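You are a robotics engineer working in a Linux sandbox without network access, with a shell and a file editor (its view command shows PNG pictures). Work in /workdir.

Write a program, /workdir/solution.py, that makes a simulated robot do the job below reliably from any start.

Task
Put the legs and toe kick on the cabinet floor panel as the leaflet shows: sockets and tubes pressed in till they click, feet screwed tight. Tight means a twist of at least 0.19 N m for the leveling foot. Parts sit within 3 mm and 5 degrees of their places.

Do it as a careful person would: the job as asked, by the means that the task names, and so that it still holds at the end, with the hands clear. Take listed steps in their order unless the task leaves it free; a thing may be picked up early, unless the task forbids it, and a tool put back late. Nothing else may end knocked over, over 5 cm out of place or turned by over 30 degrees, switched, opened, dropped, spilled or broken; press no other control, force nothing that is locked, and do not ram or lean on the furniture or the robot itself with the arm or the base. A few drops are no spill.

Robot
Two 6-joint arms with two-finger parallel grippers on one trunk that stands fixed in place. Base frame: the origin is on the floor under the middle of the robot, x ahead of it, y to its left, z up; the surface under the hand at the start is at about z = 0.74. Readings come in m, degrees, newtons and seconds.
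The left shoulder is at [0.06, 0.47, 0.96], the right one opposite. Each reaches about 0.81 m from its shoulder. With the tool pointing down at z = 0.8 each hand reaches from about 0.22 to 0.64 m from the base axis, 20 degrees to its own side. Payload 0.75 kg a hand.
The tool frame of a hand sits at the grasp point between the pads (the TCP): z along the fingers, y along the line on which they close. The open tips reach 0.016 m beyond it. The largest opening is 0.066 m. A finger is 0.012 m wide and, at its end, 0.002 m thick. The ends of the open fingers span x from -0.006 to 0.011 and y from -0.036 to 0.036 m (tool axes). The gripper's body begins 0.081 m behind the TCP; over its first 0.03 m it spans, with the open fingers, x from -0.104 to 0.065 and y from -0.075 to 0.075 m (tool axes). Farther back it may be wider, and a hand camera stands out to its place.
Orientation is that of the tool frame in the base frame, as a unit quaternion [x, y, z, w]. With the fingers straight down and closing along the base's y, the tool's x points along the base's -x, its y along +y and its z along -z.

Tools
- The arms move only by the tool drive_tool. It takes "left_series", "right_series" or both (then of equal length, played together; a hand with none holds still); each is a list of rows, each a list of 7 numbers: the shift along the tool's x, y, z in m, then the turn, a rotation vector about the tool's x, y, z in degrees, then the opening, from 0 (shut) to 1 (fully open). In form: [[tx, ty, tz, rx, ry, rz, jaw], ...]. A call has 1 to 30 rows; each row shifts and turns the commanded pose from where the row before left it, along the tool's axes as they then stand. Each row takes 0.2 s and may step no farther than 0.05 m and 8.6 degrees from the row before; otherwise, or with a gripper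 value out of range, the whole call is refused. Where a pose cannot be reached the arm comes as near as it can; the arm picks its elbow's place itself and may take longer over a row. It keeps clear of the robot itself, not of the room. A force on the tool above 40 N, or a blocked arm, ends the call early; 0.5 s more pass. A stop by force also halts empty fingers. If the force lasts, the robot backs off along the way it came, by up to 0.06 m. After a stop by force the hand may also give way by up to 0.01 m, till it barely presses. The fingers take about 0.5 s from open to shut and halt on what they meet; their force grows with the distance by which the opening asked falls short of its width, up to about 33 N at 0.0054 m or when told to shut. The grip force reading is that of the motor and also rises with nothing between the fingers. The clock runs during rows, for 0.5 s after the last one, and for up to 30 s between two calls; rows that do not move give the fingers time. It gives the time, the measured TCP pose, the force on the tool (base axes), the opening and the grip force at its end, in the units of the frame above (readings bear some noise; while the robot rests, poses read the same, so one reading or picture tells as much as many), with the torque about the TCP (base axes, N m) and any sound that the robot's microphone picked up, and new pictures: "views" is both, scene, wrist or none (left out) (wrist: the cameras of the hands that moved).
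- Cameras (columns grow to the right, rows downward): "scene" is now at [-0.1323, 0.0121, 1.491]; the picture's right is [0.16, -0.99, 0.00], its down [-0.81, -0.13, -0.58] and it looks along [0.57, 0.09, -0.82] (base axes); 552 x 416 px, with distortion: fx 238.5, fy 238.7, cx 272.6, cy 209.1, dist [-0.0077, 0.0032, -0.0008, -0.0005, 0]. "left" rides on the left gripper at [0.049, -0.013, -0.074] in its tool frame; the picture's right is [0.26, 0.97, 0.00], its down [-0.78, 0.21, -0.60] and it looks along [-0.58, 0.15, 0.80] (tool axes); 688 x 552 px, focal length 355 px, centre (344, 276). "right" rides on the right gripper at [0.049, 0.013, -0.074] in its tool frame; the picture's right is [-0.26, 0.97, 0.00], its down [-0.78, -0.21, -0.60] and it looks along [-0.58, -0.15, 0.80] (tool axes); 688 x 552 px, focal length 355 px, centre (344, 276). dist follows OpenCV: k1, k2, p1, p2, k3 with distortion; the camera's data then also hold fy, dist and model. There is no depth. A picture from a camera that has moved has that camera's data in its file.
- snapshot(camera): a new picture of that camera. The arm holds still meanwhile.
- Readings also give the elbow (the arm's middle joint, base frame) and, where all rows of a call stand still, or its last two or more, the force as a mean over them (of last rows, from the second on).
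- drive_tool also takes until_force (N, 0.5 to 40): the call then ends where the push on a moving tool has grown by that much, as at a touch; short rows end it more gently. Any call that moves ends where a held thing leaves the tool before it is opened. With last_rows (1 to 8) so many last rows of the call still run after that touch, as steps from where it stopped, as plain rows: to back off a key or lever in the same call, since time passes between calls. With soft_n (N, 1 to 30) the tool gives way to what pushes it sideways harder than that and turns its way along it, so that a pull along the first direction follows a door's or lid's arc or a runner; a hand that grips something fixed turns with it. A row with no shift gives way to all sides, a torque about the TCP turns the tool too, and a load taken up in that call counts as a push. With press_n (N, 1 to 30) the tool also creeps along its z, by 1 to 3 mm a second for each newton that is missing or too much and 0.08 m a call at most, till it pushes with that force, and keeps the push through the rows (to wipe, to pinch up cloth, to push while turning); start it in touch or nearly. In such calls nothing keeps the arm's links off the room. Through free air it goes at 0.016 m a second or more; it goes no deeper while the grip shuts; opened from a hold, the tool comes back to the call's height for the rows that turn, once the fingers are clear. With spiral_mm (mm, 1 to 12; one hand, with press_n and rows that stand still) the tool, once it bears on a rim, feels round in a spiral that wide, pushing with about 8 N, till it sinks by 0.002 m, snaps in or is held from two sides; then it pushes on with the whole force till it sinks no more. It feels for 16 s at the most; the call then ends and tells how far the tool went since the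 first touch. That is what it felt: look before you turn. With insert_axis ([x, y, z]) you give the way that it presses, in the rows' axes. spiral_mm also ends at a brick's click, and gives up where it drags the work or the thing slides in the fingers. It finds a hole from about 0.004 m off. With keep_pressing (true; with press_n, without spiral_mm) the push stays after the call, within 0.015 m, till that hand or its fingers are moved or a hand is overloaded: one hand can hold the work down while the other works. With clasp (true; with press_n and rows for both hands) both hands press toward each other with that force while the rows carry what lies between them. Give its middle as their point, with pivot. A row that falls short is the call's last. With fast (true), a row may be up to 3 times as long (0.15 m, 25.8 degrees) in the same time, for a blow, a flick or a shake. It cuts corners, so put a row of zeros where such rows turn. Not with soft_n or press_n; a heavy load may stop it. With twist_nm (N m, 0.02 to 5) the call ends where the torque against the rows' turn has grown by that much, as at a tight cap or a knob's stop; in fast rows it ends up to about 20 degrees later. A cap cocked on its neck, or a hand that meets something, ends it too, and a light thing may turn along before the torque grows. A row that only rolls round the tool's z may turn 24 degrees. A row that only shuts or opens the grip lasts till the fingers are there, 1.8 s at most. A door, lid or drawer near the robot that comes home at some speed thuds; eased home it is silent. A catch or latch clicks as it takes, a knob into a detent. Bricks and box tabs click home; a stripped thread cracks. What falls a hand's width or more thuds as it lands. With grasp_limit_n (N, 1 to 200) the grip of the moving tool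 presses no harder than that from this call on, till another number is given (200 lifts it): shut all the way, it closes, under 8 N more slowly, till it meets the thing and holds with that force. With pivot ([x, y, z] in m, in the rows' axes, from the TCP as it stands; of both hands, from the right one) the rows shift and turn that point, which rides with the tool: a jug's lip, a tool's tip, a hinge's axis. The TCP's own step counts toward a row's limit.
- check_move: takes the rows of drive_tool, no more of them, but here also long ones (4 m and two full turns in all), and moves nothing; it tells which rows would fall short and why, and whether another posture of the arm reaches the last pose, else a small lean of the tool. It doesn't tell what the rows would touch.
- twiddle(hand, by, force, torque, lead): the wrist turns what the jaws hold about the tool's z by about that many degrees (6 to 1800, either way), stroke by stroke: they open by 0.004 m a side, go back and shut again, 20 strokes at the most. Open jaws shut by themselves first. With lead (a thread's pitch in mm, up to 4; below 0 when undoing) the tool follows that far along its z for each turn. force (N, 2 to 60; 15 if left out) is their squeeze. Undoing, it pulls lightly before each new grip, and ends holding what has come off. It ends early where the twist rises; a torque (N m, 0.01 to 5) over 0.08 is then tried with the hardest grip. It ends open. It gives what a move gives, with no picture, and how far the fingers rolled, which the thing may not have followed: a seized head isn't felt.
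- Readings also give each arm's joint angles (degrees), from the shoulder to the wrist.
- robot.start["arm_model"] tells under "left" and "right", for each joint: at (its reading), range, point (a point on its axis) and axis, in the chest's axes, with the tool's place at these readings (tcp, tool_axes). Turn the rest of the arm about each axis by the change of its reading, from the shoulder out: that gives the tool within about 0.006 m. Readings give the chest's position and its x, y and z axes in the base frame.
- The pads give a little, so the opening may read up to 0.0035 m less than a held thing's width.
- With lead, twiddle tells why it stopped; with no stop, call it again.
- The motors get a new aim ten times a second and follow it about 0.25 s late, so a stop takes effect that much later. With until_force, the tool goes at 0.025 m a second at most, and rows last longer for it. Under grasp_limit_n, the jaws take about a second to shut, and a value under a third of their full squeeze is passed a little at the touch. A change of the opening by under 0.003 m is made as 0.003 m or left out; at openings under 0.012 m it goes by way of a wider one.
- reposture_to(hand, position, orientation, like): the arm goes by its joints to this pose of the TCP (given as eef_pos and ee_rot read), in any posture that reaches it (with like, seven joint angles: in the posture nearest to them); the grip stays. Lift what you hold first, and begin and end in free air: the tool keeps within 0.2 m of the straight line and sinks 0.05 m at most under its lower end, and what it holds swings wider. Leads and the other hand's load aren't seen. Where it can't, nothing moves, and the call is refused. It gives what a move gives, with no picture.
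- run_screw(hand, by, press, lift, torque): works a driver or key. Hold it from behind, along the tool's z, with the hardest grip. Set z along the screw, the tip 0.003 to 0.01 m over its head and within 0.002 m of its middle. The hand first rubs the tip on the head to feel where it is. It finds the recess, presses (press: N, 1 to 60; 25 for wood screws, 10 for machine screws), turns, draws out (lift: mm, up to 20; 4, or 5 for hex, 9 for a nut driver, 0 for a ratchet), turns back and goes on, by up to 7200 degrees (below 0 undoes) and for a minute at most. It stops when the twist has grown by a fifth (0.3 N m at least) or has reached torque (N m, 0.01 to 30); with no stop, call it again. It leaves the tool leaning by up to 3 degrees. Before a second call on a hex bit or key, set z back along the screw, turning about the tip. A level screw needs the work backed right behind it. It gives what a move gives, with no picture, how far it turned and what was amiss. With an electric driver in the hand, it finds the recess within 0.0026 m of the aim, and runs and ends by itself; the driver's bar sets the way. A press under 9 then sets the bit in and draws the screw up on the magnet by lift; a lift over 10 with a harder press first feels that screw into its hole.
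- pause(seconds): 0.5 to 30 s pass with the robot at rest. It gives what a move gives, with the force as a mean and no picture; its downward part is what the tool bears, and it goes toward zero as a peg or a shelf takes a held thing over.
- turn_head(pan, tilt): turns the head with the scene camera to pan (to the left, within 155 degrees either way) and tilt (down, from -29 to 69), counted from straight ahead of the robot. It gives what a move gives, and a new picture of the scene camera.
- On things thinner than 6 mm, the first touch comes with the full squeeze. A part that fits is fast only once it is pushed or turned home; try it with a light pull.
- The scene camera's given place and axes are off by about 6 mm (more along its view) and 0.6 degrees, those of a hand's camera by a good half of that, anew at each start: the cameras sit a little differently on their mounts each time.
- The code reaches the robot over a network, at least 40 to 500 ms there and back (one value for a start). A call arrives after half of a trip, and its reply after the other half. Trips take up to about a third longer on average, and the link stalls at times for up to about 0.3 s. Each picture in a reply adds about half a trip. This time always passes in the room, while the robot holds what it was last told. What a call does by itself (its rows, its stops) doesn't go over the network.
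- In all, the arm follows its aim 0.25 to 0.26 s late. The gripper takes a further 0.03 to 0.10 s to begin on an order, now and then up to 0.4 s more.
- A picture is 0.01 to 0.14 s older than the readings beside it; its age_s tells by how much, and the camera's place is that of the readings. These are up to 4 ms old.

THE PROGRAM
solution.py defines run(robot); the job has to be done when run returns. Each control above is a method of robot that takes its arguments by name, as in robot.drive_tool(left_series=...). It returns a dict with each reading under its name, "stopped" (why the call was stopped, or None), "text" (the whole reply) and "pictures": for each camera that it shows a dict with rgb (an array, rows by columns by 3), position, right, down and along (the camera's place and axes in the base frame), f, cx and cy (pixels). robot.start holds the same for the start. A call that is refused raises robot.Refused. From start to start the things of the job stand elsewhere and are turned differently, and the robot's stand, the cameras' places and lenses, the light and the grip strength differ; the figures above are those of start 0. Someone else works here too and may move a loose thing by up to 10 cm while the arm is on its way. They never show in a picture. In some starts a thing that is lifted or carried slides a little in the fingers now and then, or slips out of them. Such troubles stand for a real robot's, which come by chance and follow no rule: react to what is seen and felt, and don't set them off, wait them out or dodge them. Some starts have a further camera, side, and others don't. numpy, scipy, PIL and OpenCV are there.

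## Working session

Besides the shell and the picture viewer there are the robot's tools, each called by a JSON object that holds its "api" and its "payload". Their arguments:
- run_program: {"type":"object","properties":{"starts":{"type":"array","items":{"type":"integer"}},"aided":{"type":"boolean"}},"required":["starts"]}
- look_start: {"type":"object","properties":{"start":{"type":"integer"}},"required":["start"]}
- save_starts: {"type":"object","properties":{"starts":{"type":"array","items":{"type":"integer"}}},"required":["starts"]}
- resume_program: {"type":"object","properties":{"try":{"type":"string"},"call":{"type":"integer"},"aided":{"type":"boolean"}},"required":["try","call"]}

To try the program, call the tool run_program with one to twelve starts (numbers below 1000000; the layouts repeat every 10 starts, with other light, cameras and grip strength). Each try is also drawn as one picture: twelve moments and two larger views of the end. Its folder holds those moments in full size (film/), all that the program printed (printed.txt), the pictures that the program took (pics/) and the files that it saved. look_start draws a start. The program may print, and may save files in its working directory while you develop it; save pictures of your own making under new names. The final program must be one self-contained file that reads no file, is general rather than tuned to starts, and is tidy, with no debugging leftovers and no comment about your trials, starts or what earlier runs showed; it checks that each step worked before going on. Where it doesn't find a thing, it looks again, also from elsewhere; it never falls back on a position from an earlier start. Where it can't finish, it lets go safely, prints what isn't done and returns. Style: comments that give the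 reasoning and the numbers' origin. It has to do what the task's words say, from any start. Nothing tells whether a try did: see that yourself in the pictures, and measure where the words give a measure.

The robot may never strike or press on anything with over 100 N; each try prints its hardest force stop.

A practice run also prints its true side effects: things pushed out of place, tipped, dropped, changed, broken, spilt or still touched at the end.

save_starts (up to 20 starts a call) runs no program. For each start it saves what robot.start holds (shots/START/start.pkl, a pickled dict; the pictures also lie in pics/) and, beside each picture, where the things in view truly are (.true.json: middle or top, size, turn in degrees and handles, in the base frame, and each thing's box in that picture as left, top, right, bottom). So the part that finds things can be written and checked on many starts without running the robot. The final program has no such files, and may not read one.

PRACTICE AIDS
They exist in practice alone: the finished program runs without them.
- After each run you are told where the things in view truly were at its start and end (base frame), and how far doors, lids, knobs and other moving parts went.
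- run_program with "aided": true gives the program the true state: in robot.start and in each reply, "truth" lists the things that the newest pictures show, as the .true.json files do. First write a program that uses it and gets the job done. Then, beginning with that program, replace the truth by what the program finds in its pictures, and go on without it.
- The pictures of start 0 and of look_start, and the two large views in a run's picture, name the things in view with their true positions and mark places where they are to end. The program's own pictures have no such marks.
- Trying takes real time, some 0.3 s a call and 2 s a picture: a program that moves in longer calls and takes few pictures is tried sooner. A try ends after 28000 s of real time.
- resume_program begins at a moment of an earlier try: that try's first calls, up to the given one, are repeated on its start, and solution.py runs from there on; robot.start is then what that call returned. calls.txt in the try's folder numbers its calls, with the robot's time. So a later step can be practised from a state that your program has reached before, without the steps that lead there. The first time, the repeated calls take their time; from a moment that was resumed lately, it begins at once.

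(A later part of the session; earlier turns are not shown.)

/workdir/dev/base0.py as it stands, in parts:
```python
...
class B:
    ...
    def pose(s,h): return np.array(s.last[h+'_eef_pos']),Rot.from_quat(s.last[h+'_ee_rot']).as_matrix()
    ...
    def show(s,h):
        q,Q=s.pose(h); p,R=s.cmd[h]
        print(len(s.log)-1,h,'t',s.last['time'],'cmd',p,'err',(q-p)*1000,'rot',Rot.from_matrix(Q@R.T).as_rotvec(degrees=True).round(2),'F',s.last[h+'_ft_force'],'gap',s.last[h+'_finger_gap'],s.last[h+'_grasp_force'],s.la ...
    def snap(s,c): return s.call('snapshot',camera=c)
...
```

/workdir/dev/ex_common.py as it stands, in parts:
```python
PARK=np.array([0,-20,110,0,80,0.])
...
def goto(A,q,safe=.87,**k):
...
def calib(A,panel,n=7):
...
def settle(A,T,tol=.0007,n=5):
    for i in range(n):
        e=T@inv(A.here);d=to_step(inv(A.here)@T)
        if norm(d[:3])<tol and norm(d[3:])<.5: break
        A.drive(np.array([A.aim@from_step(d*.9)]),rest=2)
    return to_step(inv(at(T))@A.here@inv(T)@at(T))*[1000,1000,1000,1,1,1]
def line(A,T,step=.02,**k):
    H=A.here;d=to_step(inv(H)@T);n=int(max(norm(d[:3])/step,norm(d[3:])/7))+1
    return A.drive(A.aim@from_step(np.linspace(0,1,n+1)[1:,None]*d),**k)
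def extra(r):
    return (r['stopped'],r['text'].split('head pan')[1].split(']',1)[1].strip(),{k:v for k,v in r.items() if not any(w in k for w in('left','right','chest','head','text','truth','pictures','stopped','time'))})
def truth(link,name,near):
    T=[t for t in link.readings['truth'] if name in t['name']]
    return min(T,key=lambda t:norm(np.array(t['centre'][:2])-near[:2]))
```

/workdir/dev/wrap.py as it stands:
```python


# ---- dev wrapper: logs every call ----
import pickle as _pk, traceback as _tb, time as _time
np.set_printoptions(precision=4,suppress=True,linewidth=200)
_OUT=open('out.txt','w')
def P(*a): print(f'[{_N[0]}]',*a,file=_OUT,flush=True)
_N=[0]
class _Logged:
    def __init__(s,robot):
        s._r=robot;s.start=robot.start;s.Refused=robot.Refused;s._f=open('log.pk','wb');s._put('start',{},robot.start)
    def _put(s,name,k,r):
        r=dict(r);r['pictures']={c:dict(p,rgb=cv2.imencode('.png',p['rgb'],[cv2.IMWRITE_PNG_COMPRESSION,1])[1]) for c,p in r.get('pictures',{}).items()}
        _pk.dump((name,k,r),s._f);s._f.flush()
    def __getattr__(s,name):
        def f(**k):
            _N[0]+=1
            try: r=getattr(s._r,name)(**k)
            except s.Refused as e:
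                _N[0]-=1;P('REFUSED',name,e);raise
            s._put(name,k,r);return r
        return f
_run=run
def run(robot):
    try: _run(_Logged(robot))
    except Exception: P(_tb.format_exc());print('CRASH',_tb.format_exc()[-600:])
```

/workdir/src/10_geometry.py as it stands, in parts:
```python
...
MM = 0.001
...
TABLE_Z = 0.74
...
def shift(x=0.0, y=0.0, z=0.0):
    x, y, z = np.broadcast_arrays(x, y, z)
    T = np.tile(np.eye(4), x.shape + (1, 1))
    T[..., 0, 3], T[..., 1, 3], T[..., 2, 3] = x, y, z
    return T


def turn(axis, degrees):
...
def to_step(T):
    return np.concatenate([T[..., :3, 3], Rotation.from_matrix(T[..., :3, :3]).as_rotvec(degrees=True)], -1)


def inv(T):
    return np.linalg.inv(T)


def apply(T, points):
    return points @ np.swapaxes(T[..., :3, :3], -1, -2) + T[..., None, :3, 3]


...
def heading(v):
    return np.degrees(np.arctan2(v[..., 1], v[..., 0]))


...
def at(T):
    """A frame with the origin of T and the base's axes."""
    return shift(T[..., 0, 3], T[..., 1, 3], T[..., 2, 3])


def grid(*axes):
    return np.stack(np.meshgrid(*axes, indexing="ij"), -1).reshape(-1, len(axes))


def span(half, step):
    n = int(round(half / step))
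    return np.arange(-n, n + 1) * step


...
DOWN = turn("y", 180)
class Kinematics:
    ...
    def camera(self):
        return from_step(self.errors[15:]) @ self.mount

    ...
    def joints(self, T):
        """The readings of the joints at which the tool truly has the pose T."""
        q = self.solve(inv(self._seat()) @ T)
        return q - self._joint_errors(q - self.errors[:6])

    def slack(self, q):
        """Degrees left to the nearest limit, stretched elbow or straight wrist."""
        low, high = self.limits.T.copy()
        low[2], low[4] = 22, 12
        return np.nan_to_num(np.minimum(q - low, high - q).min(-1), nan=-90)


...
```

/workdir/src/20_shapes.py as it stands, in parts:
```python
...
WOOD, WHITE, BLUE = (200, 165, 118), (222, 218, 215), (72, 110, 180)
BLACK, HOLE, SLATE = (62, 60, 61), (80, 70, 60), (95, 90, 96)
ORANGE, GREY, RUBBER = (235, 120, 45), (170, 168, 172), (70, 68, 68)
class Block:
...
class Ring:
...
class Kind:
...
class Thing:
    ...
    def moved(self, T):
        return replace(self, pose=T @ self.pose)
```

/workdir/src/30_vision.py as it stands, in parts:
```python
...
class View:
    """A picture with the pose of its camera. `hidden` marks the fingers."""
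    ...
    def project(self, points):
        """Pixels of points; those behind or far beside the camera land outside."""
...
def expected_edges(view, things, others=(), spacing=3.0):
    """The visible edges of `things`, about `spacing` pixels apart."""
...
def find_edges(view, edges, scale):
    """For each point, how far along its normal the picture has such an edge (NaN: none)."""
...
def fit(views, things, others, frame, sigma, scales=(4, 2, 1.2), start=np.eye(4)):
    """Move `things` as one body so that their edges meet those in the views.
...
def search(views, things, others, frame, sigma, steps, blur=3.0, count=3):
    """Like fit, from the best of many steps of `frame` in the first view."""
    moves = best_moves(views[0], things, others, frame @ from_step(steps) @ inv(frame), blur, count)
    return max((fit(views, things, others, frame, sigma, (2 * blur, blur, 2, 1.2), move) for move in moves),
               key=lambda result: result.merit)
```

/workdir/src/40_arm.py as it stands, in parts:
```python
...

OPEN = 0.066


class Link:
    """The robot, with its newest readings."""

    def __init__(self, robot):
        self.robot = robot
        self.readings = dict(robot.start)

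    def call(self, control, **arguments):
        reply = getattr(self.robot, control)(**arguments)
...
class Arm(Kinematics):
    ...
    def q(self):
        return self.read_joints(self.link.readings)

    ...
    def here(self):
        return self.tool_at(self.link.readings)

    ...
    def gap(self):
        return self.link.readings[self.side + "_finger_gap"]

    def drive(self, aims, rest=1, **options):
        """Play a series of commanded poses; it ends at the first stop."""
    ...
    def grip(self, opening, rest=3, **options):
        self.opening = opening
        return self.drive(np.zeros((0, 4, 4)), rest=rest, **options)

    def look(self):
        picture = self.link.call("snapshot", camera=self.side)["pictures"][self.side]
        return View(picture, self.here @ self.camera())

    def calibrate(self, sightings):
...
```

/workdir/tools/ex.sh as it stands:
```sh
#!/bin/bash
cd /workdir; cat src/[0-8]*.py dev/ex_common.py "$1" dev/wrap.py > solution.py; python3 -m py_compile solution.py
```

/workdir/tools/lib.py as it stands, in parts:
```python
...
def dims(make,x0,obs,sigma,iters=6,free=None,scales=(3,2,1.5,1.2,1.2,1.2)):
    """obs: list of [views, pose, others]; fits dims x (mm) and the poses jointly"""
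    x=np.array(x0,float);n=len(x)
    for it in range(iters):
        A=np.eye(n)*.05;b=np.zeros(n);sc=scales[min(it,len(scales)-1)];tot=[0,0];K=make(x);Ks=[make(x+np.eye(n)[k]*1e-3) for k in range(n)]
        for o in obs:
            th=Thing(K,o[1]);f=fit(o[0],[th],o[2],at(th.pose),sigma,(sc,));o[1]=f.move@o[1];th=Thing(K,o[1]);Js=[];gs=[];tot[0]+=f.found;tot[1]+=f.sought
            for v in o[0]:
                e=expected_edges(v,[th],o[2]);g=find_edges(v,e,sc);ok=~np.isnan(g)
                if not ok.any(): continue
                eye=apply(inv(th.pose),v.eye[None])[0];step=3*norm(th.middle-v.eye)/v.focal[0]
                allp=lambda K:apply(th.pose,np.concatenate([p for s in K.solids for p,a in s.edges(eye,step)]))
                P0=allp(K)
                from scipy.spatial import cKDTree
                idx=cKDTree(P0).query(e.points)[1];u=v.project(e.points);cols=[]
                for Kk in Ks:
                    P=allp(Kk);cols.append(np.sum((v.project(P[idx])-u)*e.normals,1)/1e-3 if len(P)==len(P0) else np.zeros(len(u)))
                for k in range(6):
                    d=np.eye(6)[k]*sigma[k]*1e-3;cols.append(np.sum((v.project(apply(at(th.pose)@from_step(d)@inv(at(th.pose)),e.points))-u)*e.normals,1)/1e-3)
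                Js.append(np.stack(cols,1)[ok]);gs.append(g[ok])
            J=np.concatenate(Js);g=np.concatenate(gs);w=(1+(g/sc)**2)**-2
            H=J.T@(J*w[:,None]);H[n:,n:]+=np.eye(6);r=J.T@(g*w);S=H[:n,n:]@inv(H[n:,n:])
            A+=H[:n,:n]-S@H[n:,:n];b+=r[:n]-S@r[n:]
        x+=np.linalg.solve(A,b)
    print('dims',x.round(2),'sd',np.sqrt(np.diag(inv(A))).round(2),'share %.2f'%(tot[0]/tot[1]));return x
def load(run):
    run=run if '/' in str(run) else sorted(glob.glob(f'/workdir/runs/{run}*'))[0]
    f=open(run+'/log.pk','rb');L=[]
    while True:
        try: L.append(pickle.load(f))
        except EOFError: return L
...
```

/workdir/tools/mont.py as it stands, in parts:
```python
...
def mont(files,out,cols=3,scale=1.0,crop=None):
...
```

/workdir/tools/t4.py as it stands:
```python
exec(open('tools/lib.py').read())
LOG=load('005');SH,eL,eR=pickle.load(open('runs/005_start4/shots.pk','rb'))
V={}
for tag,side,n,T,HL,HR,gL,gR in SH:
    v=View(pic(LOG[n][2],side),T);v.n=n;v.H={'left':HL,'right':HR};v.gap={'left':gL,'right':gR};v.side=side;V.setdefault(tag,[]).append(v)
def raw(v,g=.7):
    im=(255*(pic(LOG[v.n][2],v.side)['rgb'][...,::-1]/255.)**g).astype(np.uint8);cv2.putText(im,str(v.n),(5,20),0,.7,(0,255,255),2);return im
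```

View /workdir/v/a.png

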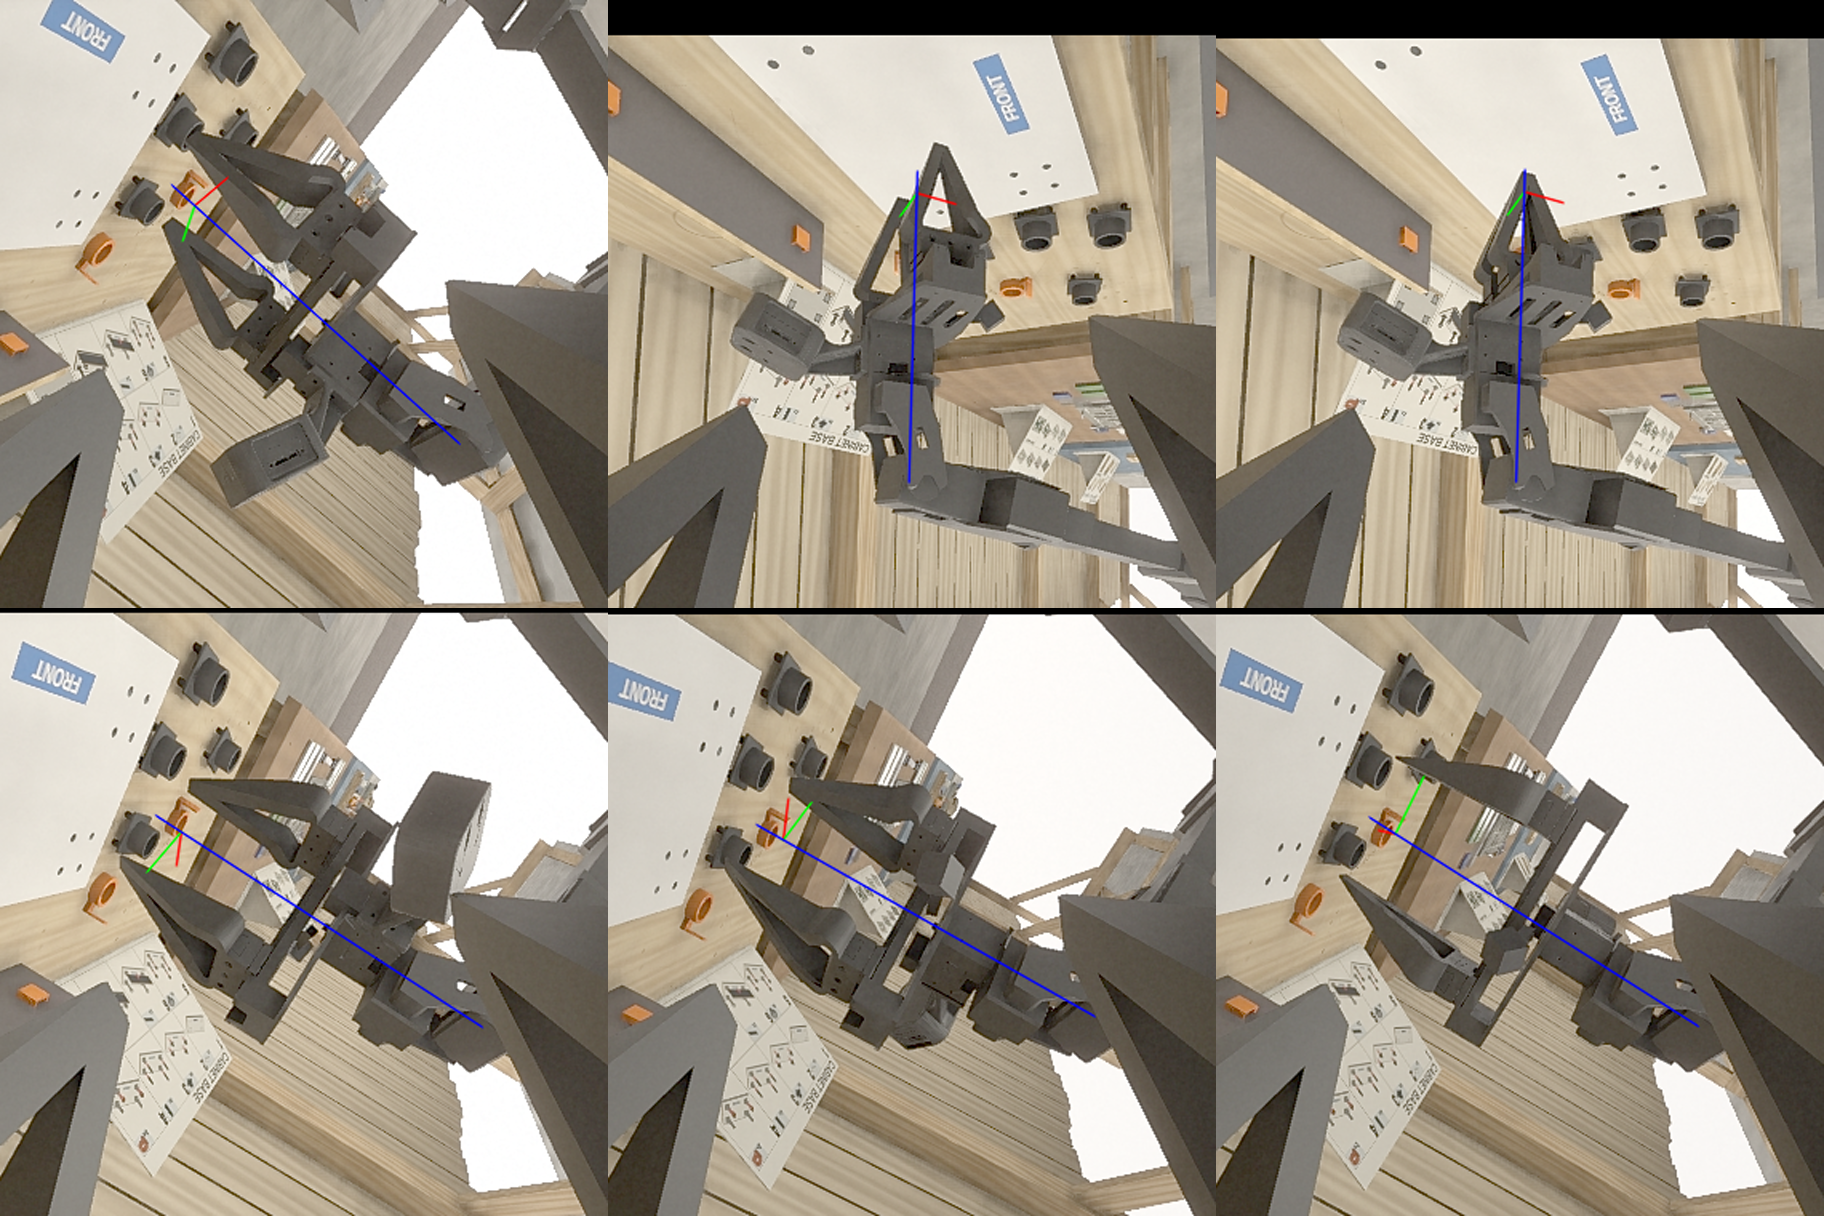

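```bash
cd /workdir && cat > tools/t9.py <<'E'
exec(open('tools/t4.py').read())
# sections along z: z, xlow, xhigh, thickness
FINGER=np.array([(16,-1,5,2),(0,-6,11,4),(-36,-15,24,13),(-48,-18,31,22),(-62,-18,27,26),(-81,-16,20,28)])
ims=[]
def hulls(gap):
    for s in(-1,1):
        for a,b in zip(FINGER[:-1],FINGER[1:]):
            yield np.array([(x*MM,s*(gap/2+y*MM),z*MM) for z,x0,x1,t in(a,b) for x in(x0,x1) for y in(0,t)])
for v,side in [(v,'left') for v in V['fingers'][::2]]+[(V['heldfoot2'][0],'right'),(V['hand'][1],'left'),(V['hand'][5],'left')]:
    im=raw(v,.5);H=v.H[side];z=1 if side==v.side else 4
    if z>1: c=v.project(apply(H,np.array([[0,0,-.04]])))[0].astype(int)-[86,69];im=cv2.resize(im[c[1]:c[1]+138,c[0]:c[0]+172],None,fx=4,fy=4,interpolation=cv2.INTER_CUBIC)
    else: c=0
    for p in hulls(v.gap[side]):
        u=((v.project(apply(H,p))-c+.5)*z-.5).clip(-5000,5000).astype(np.float32);cv2.polylines(im,[cv2.convexHull(u).astype(int)],True,(0,255,0),1,cv2.LINE_AA)
    ims.append(im)
mont(ims,'v/a.png',3,.9)
E
python3 tools/t9.py
```

```text
(no output)
```

View /workdir/v/a.png

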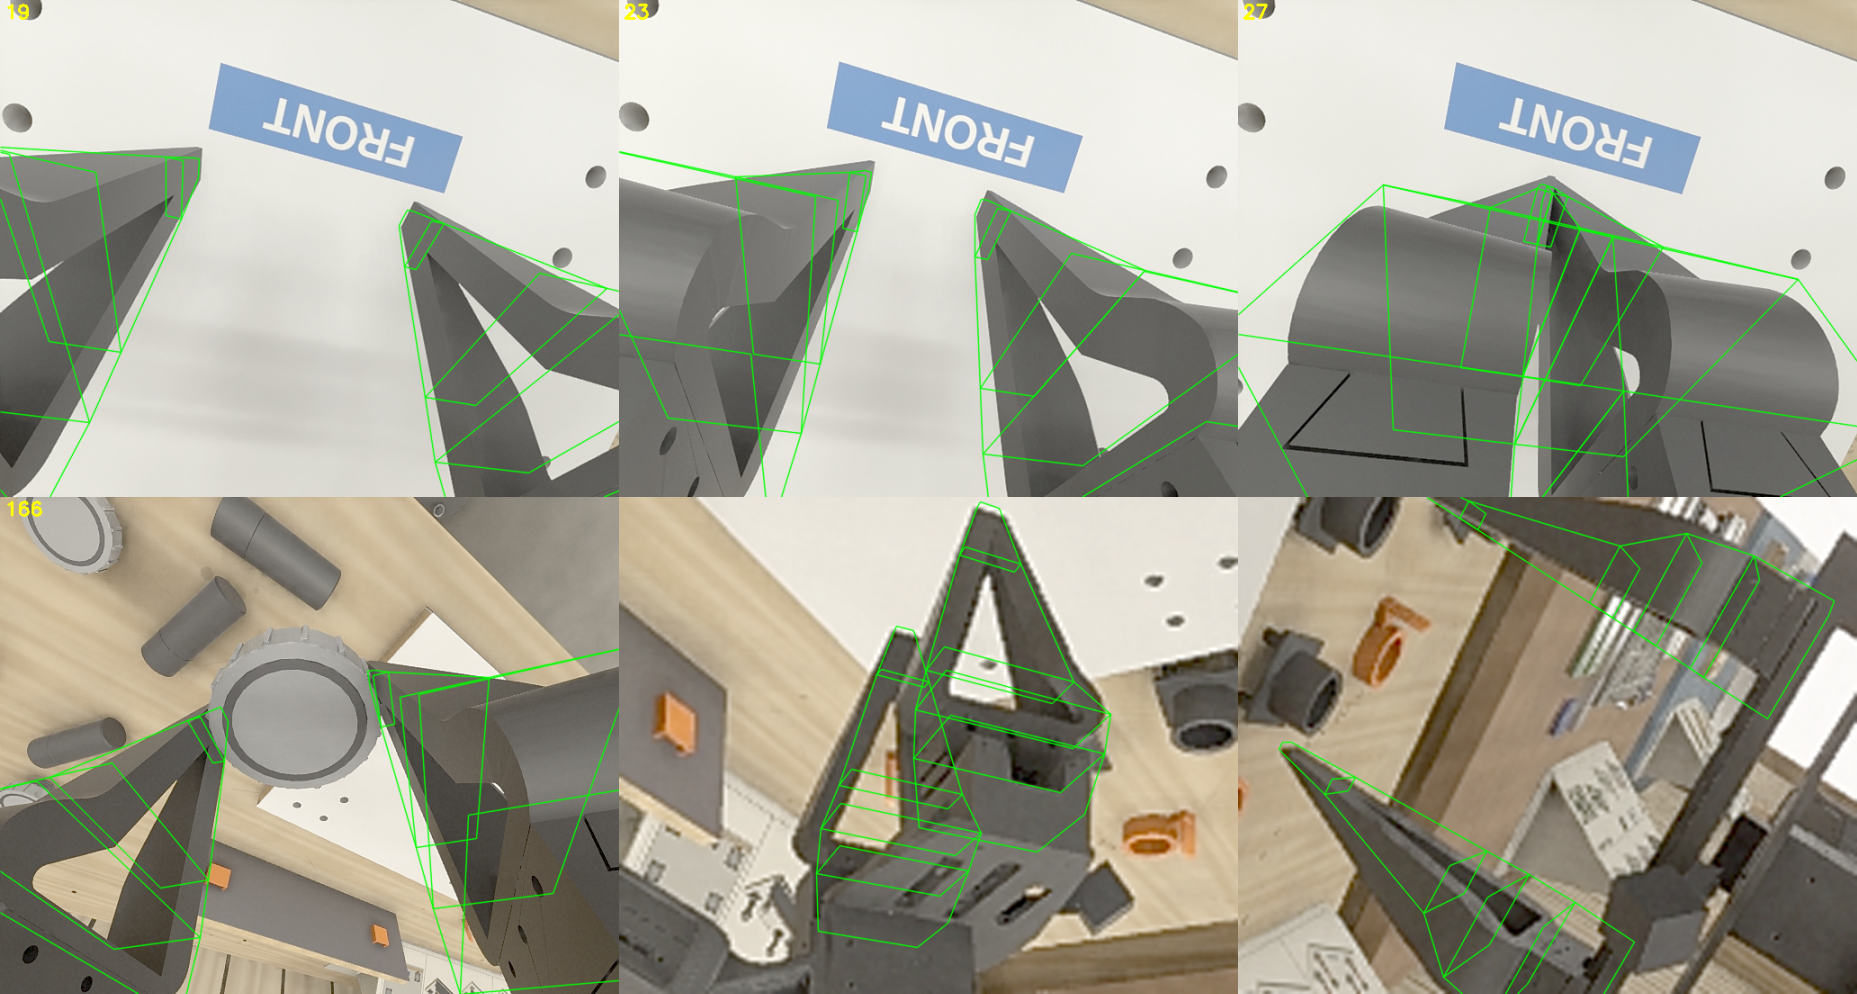

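```bash
cd /workdir && cat > src/25_parts.py <<'E'


# The kit, measured in pictures (mm). Each part's frame has z along the leg.
LEGS = [(-66, -135), (-66, 135), (82, -135), (82, 135)]     # the front pair first
PEGS = grid([-19, 19], [-19, 19])
EDGING = (150, 125, 90)
PANEL = Kind("panel", [Block((-130, 130), (-190, 190), (-18, 0), WHITE, sides=(EDGING, EDGING)),
                       Block((-85, -61), (-50, 50), (0, 0.02), BLUE)]
             + [Ring(9.5, (0, 0.02), HOLE, centre=peg + leg) for leg in LEGS for peg in PEGS])
SOCKET = Kind("socket", [Block((-27.7, 27.7), (-27.7, 27.7), (10, 15), BLACK), Ring(41.6, (15, 38.8), BLACK, bore=32.7)]
              + [Ring(9, (0, 10), BLACK, centre=peg) for peg in PEGS], symmetry=90)
TUBE = Kind("tube", [Ring(31.6, (0, 60), BLACK), Ring(31.6, (60, 85), BLACK, bore=25)], symmetry=0)
CLIP = Kind("clip", [Ring(43.4, (0, 15.5), ORANGE, bore=33.2), Block((-33.3, -20), (-7.6, 7.6), (0, 7.5), ORANGE),
                     Block((-37, -33.3), (-7.8, 7.8), (0, 33.7), ORANGE)])
FOOT = Kind("foot", [Ring(51, (20, 34), GREY), Ring(23.5, (0, 20), (120, 120, 122)),
                     Ring(43.3, (34, 34.02), RUBBER, bore=37.5)], symmetry=0)
BOARD = Kind("board", [Block((-8, 8), (-190, 190), (0, 98), WOOD, sides=(SLATE, WOOD))] + [
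    block for y in (-135, 135) for block in (Block((14.8, 17.2), (y - 12.9, y + 12.9), (39, 62), ORANGE),
                                             Block((8, 14.8), (y - 12.9, y - 9.6), (39, 62), ORANGE),
                                             Block((8, 14.8), (y + 9.6, y + 12.9), (39, 62), ORANGE))])
PANEL_Z = TABLE_Z + 0.018
E
python3 - <<'E'
s=open('/workdir/src/40_arm.py').read()
s=s.replace('''OPEN = 0.066
''','''OPEN = 0.066
# A finger's sections in the tool's frame, from pictures: z, least and most x, thickness (mm).
FINGER = np.array([(16, -1, 7, 2), (0, -6, 13, 7), (-30, -16, 23, 19), (-48, -21, 31, 22),
                   (-62, -21, 27, 25), (-81, -16, 20, 28)]) * MM


def finger_corners(gap):
    """Indexed by finger, section and corner."""
    return np.array([[[(x, side * (gap / 2 + y), z) for x in (low, high) for y in (0, thickness)]
                      for z, low, high, thickness in FINGER] for side in (-1, 1)])
''')
s=s.replace('''        return View(picture, self.here @ self.camera())
''','''        view = View(picture, self.here @ self.camera())
        hidden = view.hidden.astype(np.uint8)
        for finger in view.project(apply(self.here, finger_corners(self.gap)[:, :-1])):
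            for pair in zip(finger[:-1], finger[1:]):
                cv2.fillConvexPoly(hidden, cv2.convexHull(np.concatenate(pair).clip(-9999, 9999).astype(np.int32)), 1)
        view.hidden = cv2.dilate(hidden, np.ones((9, 9))) > 0
        return view
''')
open('/workdir/src/40_arm.py','w').write(s)
E
cat >> dev/ex_common.py <<'E'
_pics=[0]
def save(v,things,others=(),tag=''):
    im=(255*(np.clip(v.rgb[...,::-1],0,255)/255.)**.7).astype(np.uint8).copy();im[v.hidden]=im[v.hidden]*.8+[40,0,0]
    if things:
        e=expected_edges(v,things,others);g=find_edges(v,e,1.2)
        for u,k in zip(v.project(e.points),g): cv2.circle(im,tuple((u*16).astype(int)),12,(0,255,0) if abs(k)<.8 else (0,0,255),-1,cv2.LINE_AA,4)
    cv2.putText(im,f'{_N[0]} {tag}',(5,20),0,.7,(0,255,255),2);cv2.imwrite(f'd{_N[0]:04d}{tag}.jpg',im)
def mm(T): return (to_step(T)*[1000,1000,1000,1,1,1]).round(1)
def xy(h,s,yaw=(0,)): g=grid(span(h,s),span(h,s),yaw);return np.c_[g[:,:2],np.zeros((len(g),3)),g[:,2]]
def rep(A,tag,r,ref=None):
    P(tag,'t',r['time'],'F',r[A.side+'_ft_force'],'M',r[A.side+'_wrist_torque'],'gap',A.gap,*([mm(inv(ref)@A.here@A.load.pose)] if ref is not None else []),extra(r))
def inhand(A,others,sigma=(.003,.003,.003,4,4,4),tag='held'):
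    v=A.look();th=A.load.moved(A.here);F=shift(*th.middle)@inv(at(th.pose))@th.pose
    f=fit([v],[th],others,F,sigma,(10,6,3,2,1.2));th=th.moved(f.move);save(v,[th],others,tag);A.load=th.moved(inv(A.here))
    P(tag,'share %.2f'%f.share,mm(inv(F)@f.move@F),(f.spread*[1000,1000,1000,1,1,1]).round(2));return v
def tool_for(A,p,tilt,roll):
    "tool at p, leaning away from the shoulder by tilt; roll 0: camera towards the shoulder"
    return shift(*p)@turn('z',heading(np.array(p)-A.shoulder))@turn('y',-tilt)@DOWN@turn('z',roll)
def pick(A,th,T,opening=.066,others=()):
    A.opening=opening;pre=T@shift(z=-.05);goto(A,A.joints(shift(z=.03)@pre));line(A,pre);v=A.look()
    f=search([v],[th],others,at(th.pose),[.004,.004,.002,.5,.5,4],xy(.008,.001),2,3);save(v,[th.moved(f.move)],others,'pre');P('pre share %.2f'%f.share,mm(inv(at(th.pose))@f.move@at(th.pose)))
    th=th.moved(f.move);T=shift(*(f.move@T-T)[:3,3])@T
    settle(A,T@shift(z=-.03),.002,2);line(A,T,.01);P('at grasp',settle(A,T,.0015,2));A.load=th.moved(inv(A.here));r=A.grip(0);rep(A,'grip',r);line(A,shift(z=.08)@A.here);inhand(A,[])
E
cat > dev/ex2.py <<'E'
def run(robot):
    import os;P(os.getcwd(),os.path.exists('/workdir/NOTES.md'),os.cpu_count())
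    link=Link(robot);L,R=Arm('left',link),Arm('right',link);A=L
    panel=Thing(PANEL,shift(.419,.224,.758)@turn('z',-1));S=[t for t in robot.start['truth'] if 'socket' in t['name']];P([(t['centre'],t['yaw']) for t in S])
    goto(R,PARK);calib(L,panel);placed=[]
    for k,(t,leg,tilt,opt) in enumerate(zip(S,[1,3,0,2],[0,0,0,25],[dict(press_n=15,spiral_mm=4),dict(press_n=10),dict(press_n=30,spiral_mm=3),dict(press_n=25,spiral_mm=4)])):
        th=Thing(SOCKET,shift(*t['centre'][:2],.74)@turn('z',t['yaw']));T=tool_for(A,th.pose[:3,3]+[0,0,.034],tilt,0)
        pick(A,th,T)
        goals=[panel.pose@shift(*np.array(LEGS[leg])*MM,-.010)@turn('z',a) for a in(0,90,180,270)]
        goal=max(goals,key=lambda g:(lambda q:min(A.slack(q),15)-.05*abs(q[5])-.1*abs(q[3]))(A.joints(g@inv(A.load.pose))))
        goto(A,A.joints(shift(z=.06)@goal@inv(A.load.pose)));v=inhand(A,[panel],(.001,.001,.001,2,2,2))
        f=fit([v],[panel],[A.load.moved(A.here),*placed],at(goal),[.002,.002,.002,.3,.3,.5]);P('panel %.2f'%f.share,mm(inv(at(goal))@f.move@at(goal)));goal=f.move@goal
        line(A,shift(z=.014)@goal@inv(A.load.pose),.01);P('settled',settle(A,shift(z=.014)@goal@inv(A.load.pose)))
        ax=[float(x) for x in -A.here[2,:3]]
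        r=A.drive(np.zeros((0,4,4)),rest=3);rep(A,'still',r,goal)
        r=A.drive(np.zeros((0,4,4)),rest=10,insert_axis=ax,**opt);rep(A,str(opt),r,goal)
        for n in(20,30):
            if 'click' in r['text']: break
            r=A.drive(np.zeros((0,4,4)),rest=10,insert_axis=ax,press_n=n);rep(A,'press%d'%n,r,goal)
        inhand(A,[panel]);P('seat',mm(inv(goal)@A.here@A.load.pose))
        A.grip(.066);line(A,shift(z=.06)@A.here);v=A.look();th=Thing(SOCKET,goal);f=fit([v],[th],[panel],goal,[.002,.002,.003,2,2,2],(8,4,2,1.2));save(v,[th.moved(f.move)],[panel],'after');P('after %.2f'%f.share,mm(inv(goal)@f.move@goal));placed.append(th)
        P([t for t in link.readings['truth'] if 'panel' in t['name']],truth(link,'socket',goal[:3,3]))
    goto(L,PARK);_pk.dump((L.errors,R.errors,L.aim,R.aim),open('state.pk','wb'))
E
tools/ex.sh dev/ex2.py
```

```text
(no output)
```

{"api": "run_program", "payload": {"starts": [4], "aided": true}}

```text
start 4: the program ran to its end; ended at 230 s after 122 calls; force stops 0; side effects: none; picture: runs/006_start4/film.png
truly, at the start (base frame, m): cabinet floor panel middle [0.419, 0.224, 0.749], turned -91.0 degrees; toe kick clip middle [0.584, 0.487, 0.757], turned 70.0 degrees; toe kick clip middle [0.476, 0.654, 0.757], turned -71.0 degrees; toe kick board middle [0.659, 0.174, 0.789], turned 88.0 degrees; leg socket middle [0.294, 0.499, 0.759], turned 173.0 degrees; leg tube middle [0.317, -0.077, 0.755], turned 1.0 degrees; leveling foot middle [0.438, -0.028, 0.757], turned 90.0 degrees; leg socket middle [0.385, 0.468, 0.759], turned 170.0 degrees; leg tube middle [0.567, -0.157, 0.755], turned 52.0 degrees; leveling foot middle [0.375, -0.191, 0.757], turned -173.0 degrees; leg socket middle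 [0.492, 0.5, 0.759], turned 173.0 degrees; leg tube middle [0.398, -0.106, 0.755], turned 71.0 degrees; leveling foot middle [0.574, -0.244, 0.757], turned -3.0 degrees; leg socket middle [0.367, 0.686, 0.759], turned 164.0 degrees; leg tube middle [0.391, -0.293, 0.755], turned -84.0 degrees; leveling foot middle [0.673, -0.181, 0.757], turned 78.0 degrees
truly, at the end (base frame, m): cabinet floor panel middle [0.433, 0.207, 0.749], turned -90.0 degrees; toe kick clip middle [0.584, 0.487, 0.757], turned 70.0 degrees; toe kick clip middle [0.476, 0.654, 0.757], turned -71.0 degrees; toe kick board middle [0.659, 0.174, 0.789], turned 88.0 degrees; leg socket middle [0.368, 0.342, 0.766], turned 180.0 degrees; leg tube middle [0.317, -0.077, 0.755], turned 1.0 degrees; leveling foot middle [0.438, -0.028, 0.757], turned 90.0 degrees; leg socket middle [0.521, 0.344, 0.777], turned 179.0 degrees; leg tube middle [0.567, -0.157, 0.755], turned 52.0 degrees; leveling foot middle [0.375, -0.191, 0.757], turned -173.0 degrees; leg socket middle [0.367, 0.072, 0.767], turned 90.0 degrees; leg tube middle [0.398, -0.106, 0.755], turned 71.0 degrees; leveling foot middle [0.574, -0.244, 0.757], turned -3.0 degrees; leg socket middle [0.515, 0.072, 0.766], turned 90.0 degrees; leg tube middle [0.391, -0.293, 0.755], turned -84.0 degrees; leveling foot middle [0.673, -0.181, 0.757], turned 78.0 degrees
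```

```bash
cd /workdir && cat runs/006_start4/out.txt | cut -c1-520; ls runs/006_start4
```

```text
[0] /workdir/runs/006_start4 True 2
[0] [([0.294, 0.499, 0.759], 173.0), ([0.385, 0.468, 0.759], 170.0), ([0.492, 0.5, 0.759], 173.0), ([0.367, 0.686, 0.759], 164.0)]
[15] left calib 7 [1.1 0.6 0.7 0.6 0.8 0.6 0.9] [ 0.5  0.1  0.1  0.1 -0.2 -0.7] [-1.9081  0.8464 -0.5485]
[18] pre share 0.62 [-1.6 -1.5 -0.  -0.1  0.6  0.7]
[22] at grasp [-0.0312 -0.8286 -1.1254  0.0249  0.2033 -0.1015]
[23] grip t 38.5 F [1.6, 0.0, 1.0] M [-0.03, 0.02, 0.01] gap 0.0406 (None, '', {})
[25] held share 0.44 [-1.6  1.2 -0.3 -0.6  0.6  0.3] [0.04 0.05 0.1  0.2  0.15 0.12]
[27] held share 0.44 [ 0.  -0.1 -0.1  0.8  0.9  0.1] [0.05 0.05 0.1  0.22 0.17 0.14]
[27] panel 1.00 [ 0.1 -0.2 -0.3 -0.1  0.  -0. ]
[33] settled [-1.0445  0.1816 -0.687   0.1429  0.3274  0.1538]
[34] still t 55.0 F [1.2, -0.6, -1.0] M [-0.03, 0.05, -0.02] gap 0.0406 [ 1.3 -0.3 13.3 -0.2 -0.3  0.1] (None, '', {})
[35] {'press_n': 15, 'spiral_mm': 4} t 64.3 F [-1.7, -0.2, 6.5] M [0.08, 0.0, 0.05] gap 0.0403 [-0.3 -0.1  1.   0.7  1.1 -1.5] ('stopped in row 10 (left hand): it sank and bears again, or is held from two sides; the commanded pose is now the measured one', 'stopped in row 10 (left hand): it sank and bears again, or is held from two sides; the commanded pose is now the measured one', {})
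[36] press20 t 67.1 F [-6.9, 2.1, 18.8] M [0.0, 0.06, -0.09] gap 0.0403 [-0.7 -0.2 -2.1  0.6  1.3 -1.8] (None, 'heard: snap', {'heard': 'snap'})
[37] press30 t 69.9 F [-9.8, 3.7, 29.1] M [0.22, 0.14, -0.06] gap 0.0403 [-0.9 -0.1 -2.3  0.7  1.5 -1.8] (None, '', {})
[38] held share 0.30 [-1.  -0.6 -0.1 -1.1  0.1  1.7] [0.13 0.13 0.16 0.33 0.27 0.46]
[38] seat [-1.9 -1.1 -2.3 -0.4  1.6 -0.1]
[41] after 0.52 [-1.1 -1.3 -2.7 -0.5  0.2 -0.2]
[41] [{'name': 'cabinet floor panel', 'centre': [0.419, 0.225, 0.749], 'size': [0.38, 0.26, 0.018], 'yaw': -91.0, 'tilt': 0, 'foot_top_z': [0.74, 0.758]}] {'name': 'leg socket', 'centre': [0.356, 0.361, 0.767], 'size': [0.056, 0.056, 0.039], 'yaw': 179.0, 'tilt': 0, 'foot_top_z': [0.747, 0.786]}
[44] pre share 0.57 [-1.3 -0.2 -0.3  0.6  0.3  0.8]
[48] at grasp [-0.3505  0.495  -0.9307  0.0429 -0.1138  0.2294]
[49] grip t 87.4 F [-2.1, 0.2, 3.7] M [0.01, -0.08, -0.03] gap 0.04 (None, '', {})
[51] held share 0.34 [-0.9  0.3 -0.3 -0.2  0.7  0.2] [0.04 0.05 0.14 0.31 0.23 0.13]
[53] held share 0.38 [-0.1 -0.2  0.   0.7  1.   0.5] [0.06 0.06 0.1  0.23 0.19 0.17]
[53] panel 0.99 [-0.1  0.3  0.2 -0.1 -0.   0. ]
[59] settled [-1.4176  0.1303 -2.1197  0.1313  0.4791 -0.0806]
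[60] still t 104.0 F [0.7, -0.3, -1.7] M [0.01, -0.07, -0.07] gap 0.04 [ 1.6 -0.2 12.1 -0.1 -0.4 -0.1] (None, '', {})
[61] {'press_n': 10} t 106.8 F [-3.1, 0.4, 12.4] M [0.06, -0.03, 0.01] gap 0.04 [-5.4  1.5  8.7  0.2  1.3 -0. ] (None, '', {})
[62] press20 t 109.7 F [-5.7, 0.7, 20.3] M [0.45, 0.35, 0.05] gap 0.04 [-7.4  1.6  8.3  0.3  1.8 -0. ] (None, '', {})
[63] press30 t 112.5 F [-11.5, 3.3, 31.9] M [0.73, 0.65, 0.18] gap 0.04 [-8.   1.5  8.1  0.2  1.9  0. ] (None, '', {})
[64] held share 0.39 [ 0.1  0.   0.3 -0.4 -0.9  0.8] [0.06 0.07 0.1  0.29 0.19 0.18]
[64] seat [-7.7  1.4  8.3 -0.1  1.   0.8]
[67] after 0.20 [ 1.8 -2.   8.8 -1.7 -1.3 -1.2]
[67] [{'name': 'cabinet floor panel', 'centre': [0.419, 0.225, 0.749], 'size': [0.38, 0.26, 0.018], 'yaw': -91.0, 'tilt': 0, 'foot_top_z': [0.74, 0.758]}] {'name': 'leg socket', 'centre': [0.51, 0.359, 0.777], 'size': [0.056, 0.056, 0.039], 'yaw': 177.0, 'tilt': 0, 'foot_top_z': [0.758, 0.797]}
[70] pre share 0.58 [-1.4  0.2 -0.3  0.6  0.4 -0. ]
[75] at grasp [-3.843   0.6759 -2.1468  0.0124  0.6859  0.2378]
[76] grip t 131.5 F [-1.6, -0.2, 2.6] M [-0.07, 0.13, 0.04] gap 0.0397 (None, '', {})
[78] held share 0.44 [-0.8 -0.3 -1.8  0.   1.4  1.6] [0.05 0.06 0.1  0.23 0.16 0.15]
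[80] held share 0.38 [ 0.2  0.2  0.1 -0.4 -0.8 -0.4] [0.06 0.07 0.1  0.29 0.2  0.18]
[80] panel 0.99 [-0.2  0.9  0.1 -0.   0.  -0.1]
[86] settled [ 0.4016  0.6566 -2.282  -0.074   0.178  -0.1453]
[87] still t 148.9 F [0.5, -2.5, -2.9] M [0.03, 0.06, 0.03] gap 0.0397 [ 0.5 -0.3 11.8  0.2  0.2 -0.1] (None, '', {})
[88] {'press_n': 30, 'spiral_mm': 3} t 156.0 F [-1.5, 2.0, -2.1] M [-0.05, -0.21, 0.01] gap 0.0397 [-1.9 -1.1 -2.1 -0.7  1.5 -0.8] ('stopped in row 10 (left hand): it sank and bears again, or is held from two sides; the commanded pose is now the measured one', 'heard: snap\nstopped in row 10 (left hand): it sank and bears again, or is held from two sides; the commanded pose is now the measured one', {'heard': 'snap'})
[89] press20 t 158.8 F [-9.6, 11.7, 18.9] M [0.13, -0.36, 0.05] gap 0.0397 [-2.1 -1.4 -2.3 -0.7  1.4 -0.9] (None, '', {})
[90] press30 t 161.7 F [-12.3, 17.2, 30.4] M [0.54, -0.05, 0.09] gap 0.0397 [-2.5 -1.6 -2.5 -0.8  1.5 -0.9] (None, '', {})
[91] held share 0.35 [ 0.2 -0.   0.3  0.2 -0.8  1.8] [0.08 0.06 0.1  0.34 0.23 0.21]
[91] seat [-2.  -1.6 -2.3 -0.5  0.7  0.9]
[94] after 0.45 [-1.7 -0.7 -2.3  1.2 -0.4  0.1]
[94] [{'name': 'cabinet floor panel', 'centre': [0.42, 0.224, 0.749], 'size': [0.38, 0.26, 0.018], 'yaw': -91.0, 'tilt': 0, 'foot_top_z': [0.74, 0.758]}] {'name': 'leg socket', 'centre': [0.35, 0.091, 0.767], 'size': [0.056, 0.056, 0.039], 'yaw': 89.0, 'tilt': 0, 'foot_top_z': [0.747, 0.786]}
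[97] pre share 0.57 [-1.2  0.1 -1.9  0.9 -0.5  0.4]
[102] at grasp [ 2.8918  1.794   1.7413  0.302  -0.4749  0.0437]
[103] grip t 183.6 F [-2.4, -1.9, 7.3] M [0.09, 0.19, 0.03] gap 0.0406 (None, '', {})
[105] held share 0.25 [-3.4 -3.3  0.2 -2.3  3.6  0.6] [0.04 0.09 0.08 0.25 0.19 0.12]
[107] held share 0.35 [-0.3 -1.3 -0.   2.5 -3.  -0.4] [0.04 0.09 0.11 0.17 0.2  0.11]
[107] panel 0.86 [ 1.2  0.2  0.4 -0.   0.  -0. ]
[113] settled [-0.703   1.0213 -2.337   0.2221  0.3857  0.0022]
[114] still t 202.9 F [-1.2, 0.7, -1.3] M [-0.04, 0.01, 0.05] gap 0.0406 [ 1.1  0.7 11.8  0.3 -0.2  0. ] (None, '', {})
[115] {'press_n': 25, 'spiral_mm': 4} t 215.1 F [-0.4, 0.8, 5.1] M [-0.51, 0.74, -0.66] gap 0.0406 [-2.  -4.2 -2.4 -1.9  0.5  0.8] ('stopped in row 10 (left hand): it sank and bears again, or is held from two sides; the commanded pose is now the measured one', 'heard: snap\nstopped in row 10 (left hand): it sank and bears again, or is held from two sides; the commanded pose is now the measured one', {'heard': 'snap'})
[116] press20 t 217.9 F [-10.3, 9.5, 19.3] M [-0.03, 0.67, -0.2] gap 0.0406 [ -6.1 -10.1  -2.5  -3.1   1.6   1.2] (None, '', {})
[117] press30 t 220.7 F [-17.0, 15.1, 31.4] M [-0.13, 0.94, -0.34] gap 0.0406 [-13.3 -19.3  -2.5  -4.7   3.    1.4] (None, '', {})
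[118] held share 0.30 [-0.4  0.3  0.   3.3 -2.1  0.3] [0.12 0.15 0.11 0.16 0.2  0.34]
[118] seat [-13.  -17.9  -2.5  -1.4   0.9   1.8]
[121] after 0.06 [-1.3 -1.9  2.1 -3.4  1.5 -0. ]
[121] [{'name': 'cabinet floor panel', 'centre': [0.433, 0.207, 0.749], 'size': [0.38, 0.26, 0.018], 'yaw': -90.0, 'tilt': 0, 'foot_top_z': [0.74, 0.758]}] {'name': 'leg socket', 'centre': [0.515, 0.072, 0.766], 'size': [0.056, 0.056, 0.039], 'yaw': 90.0, 'tilt': 0, 'foot_top_z': [0.747, 0.786]}
calls.txt
d0018pre.jpg
d0025held.jpg
d0027held.jpg
d0038held.jpg
d0041after.jpg
d0044pre.jpg
d0051held.jpg
d0053held.jpg
d0064held.jpg
d0067after.jpg
d0070pre.jpg
d0078held.jpg
d0080held.jpg
d0091held.jpg
d0094after.jpg
d0097pre.jpg
d0105held.jpg
d0107held.jpg
d0118held.jpg
d0121after.jpg
film
film.png
log.pk
out.txt
pics
printed.txt
solution.py
state.pk
```

```bash
cd /workdir && python3 - <<'E'
import sys;sys.path.insert(0,'tools');from mont import mont
d='runs/006_start4/'
mont([d+f for f in('d0018pre.jpg','d0027held.jpg','d0038held.jpg','d0041after.jpg','d0097pre.jpg','d0107held.jpg')],'v/a.png',3,1.6,crop=(150,60,550,400))
E
```

```text
(no output)
```

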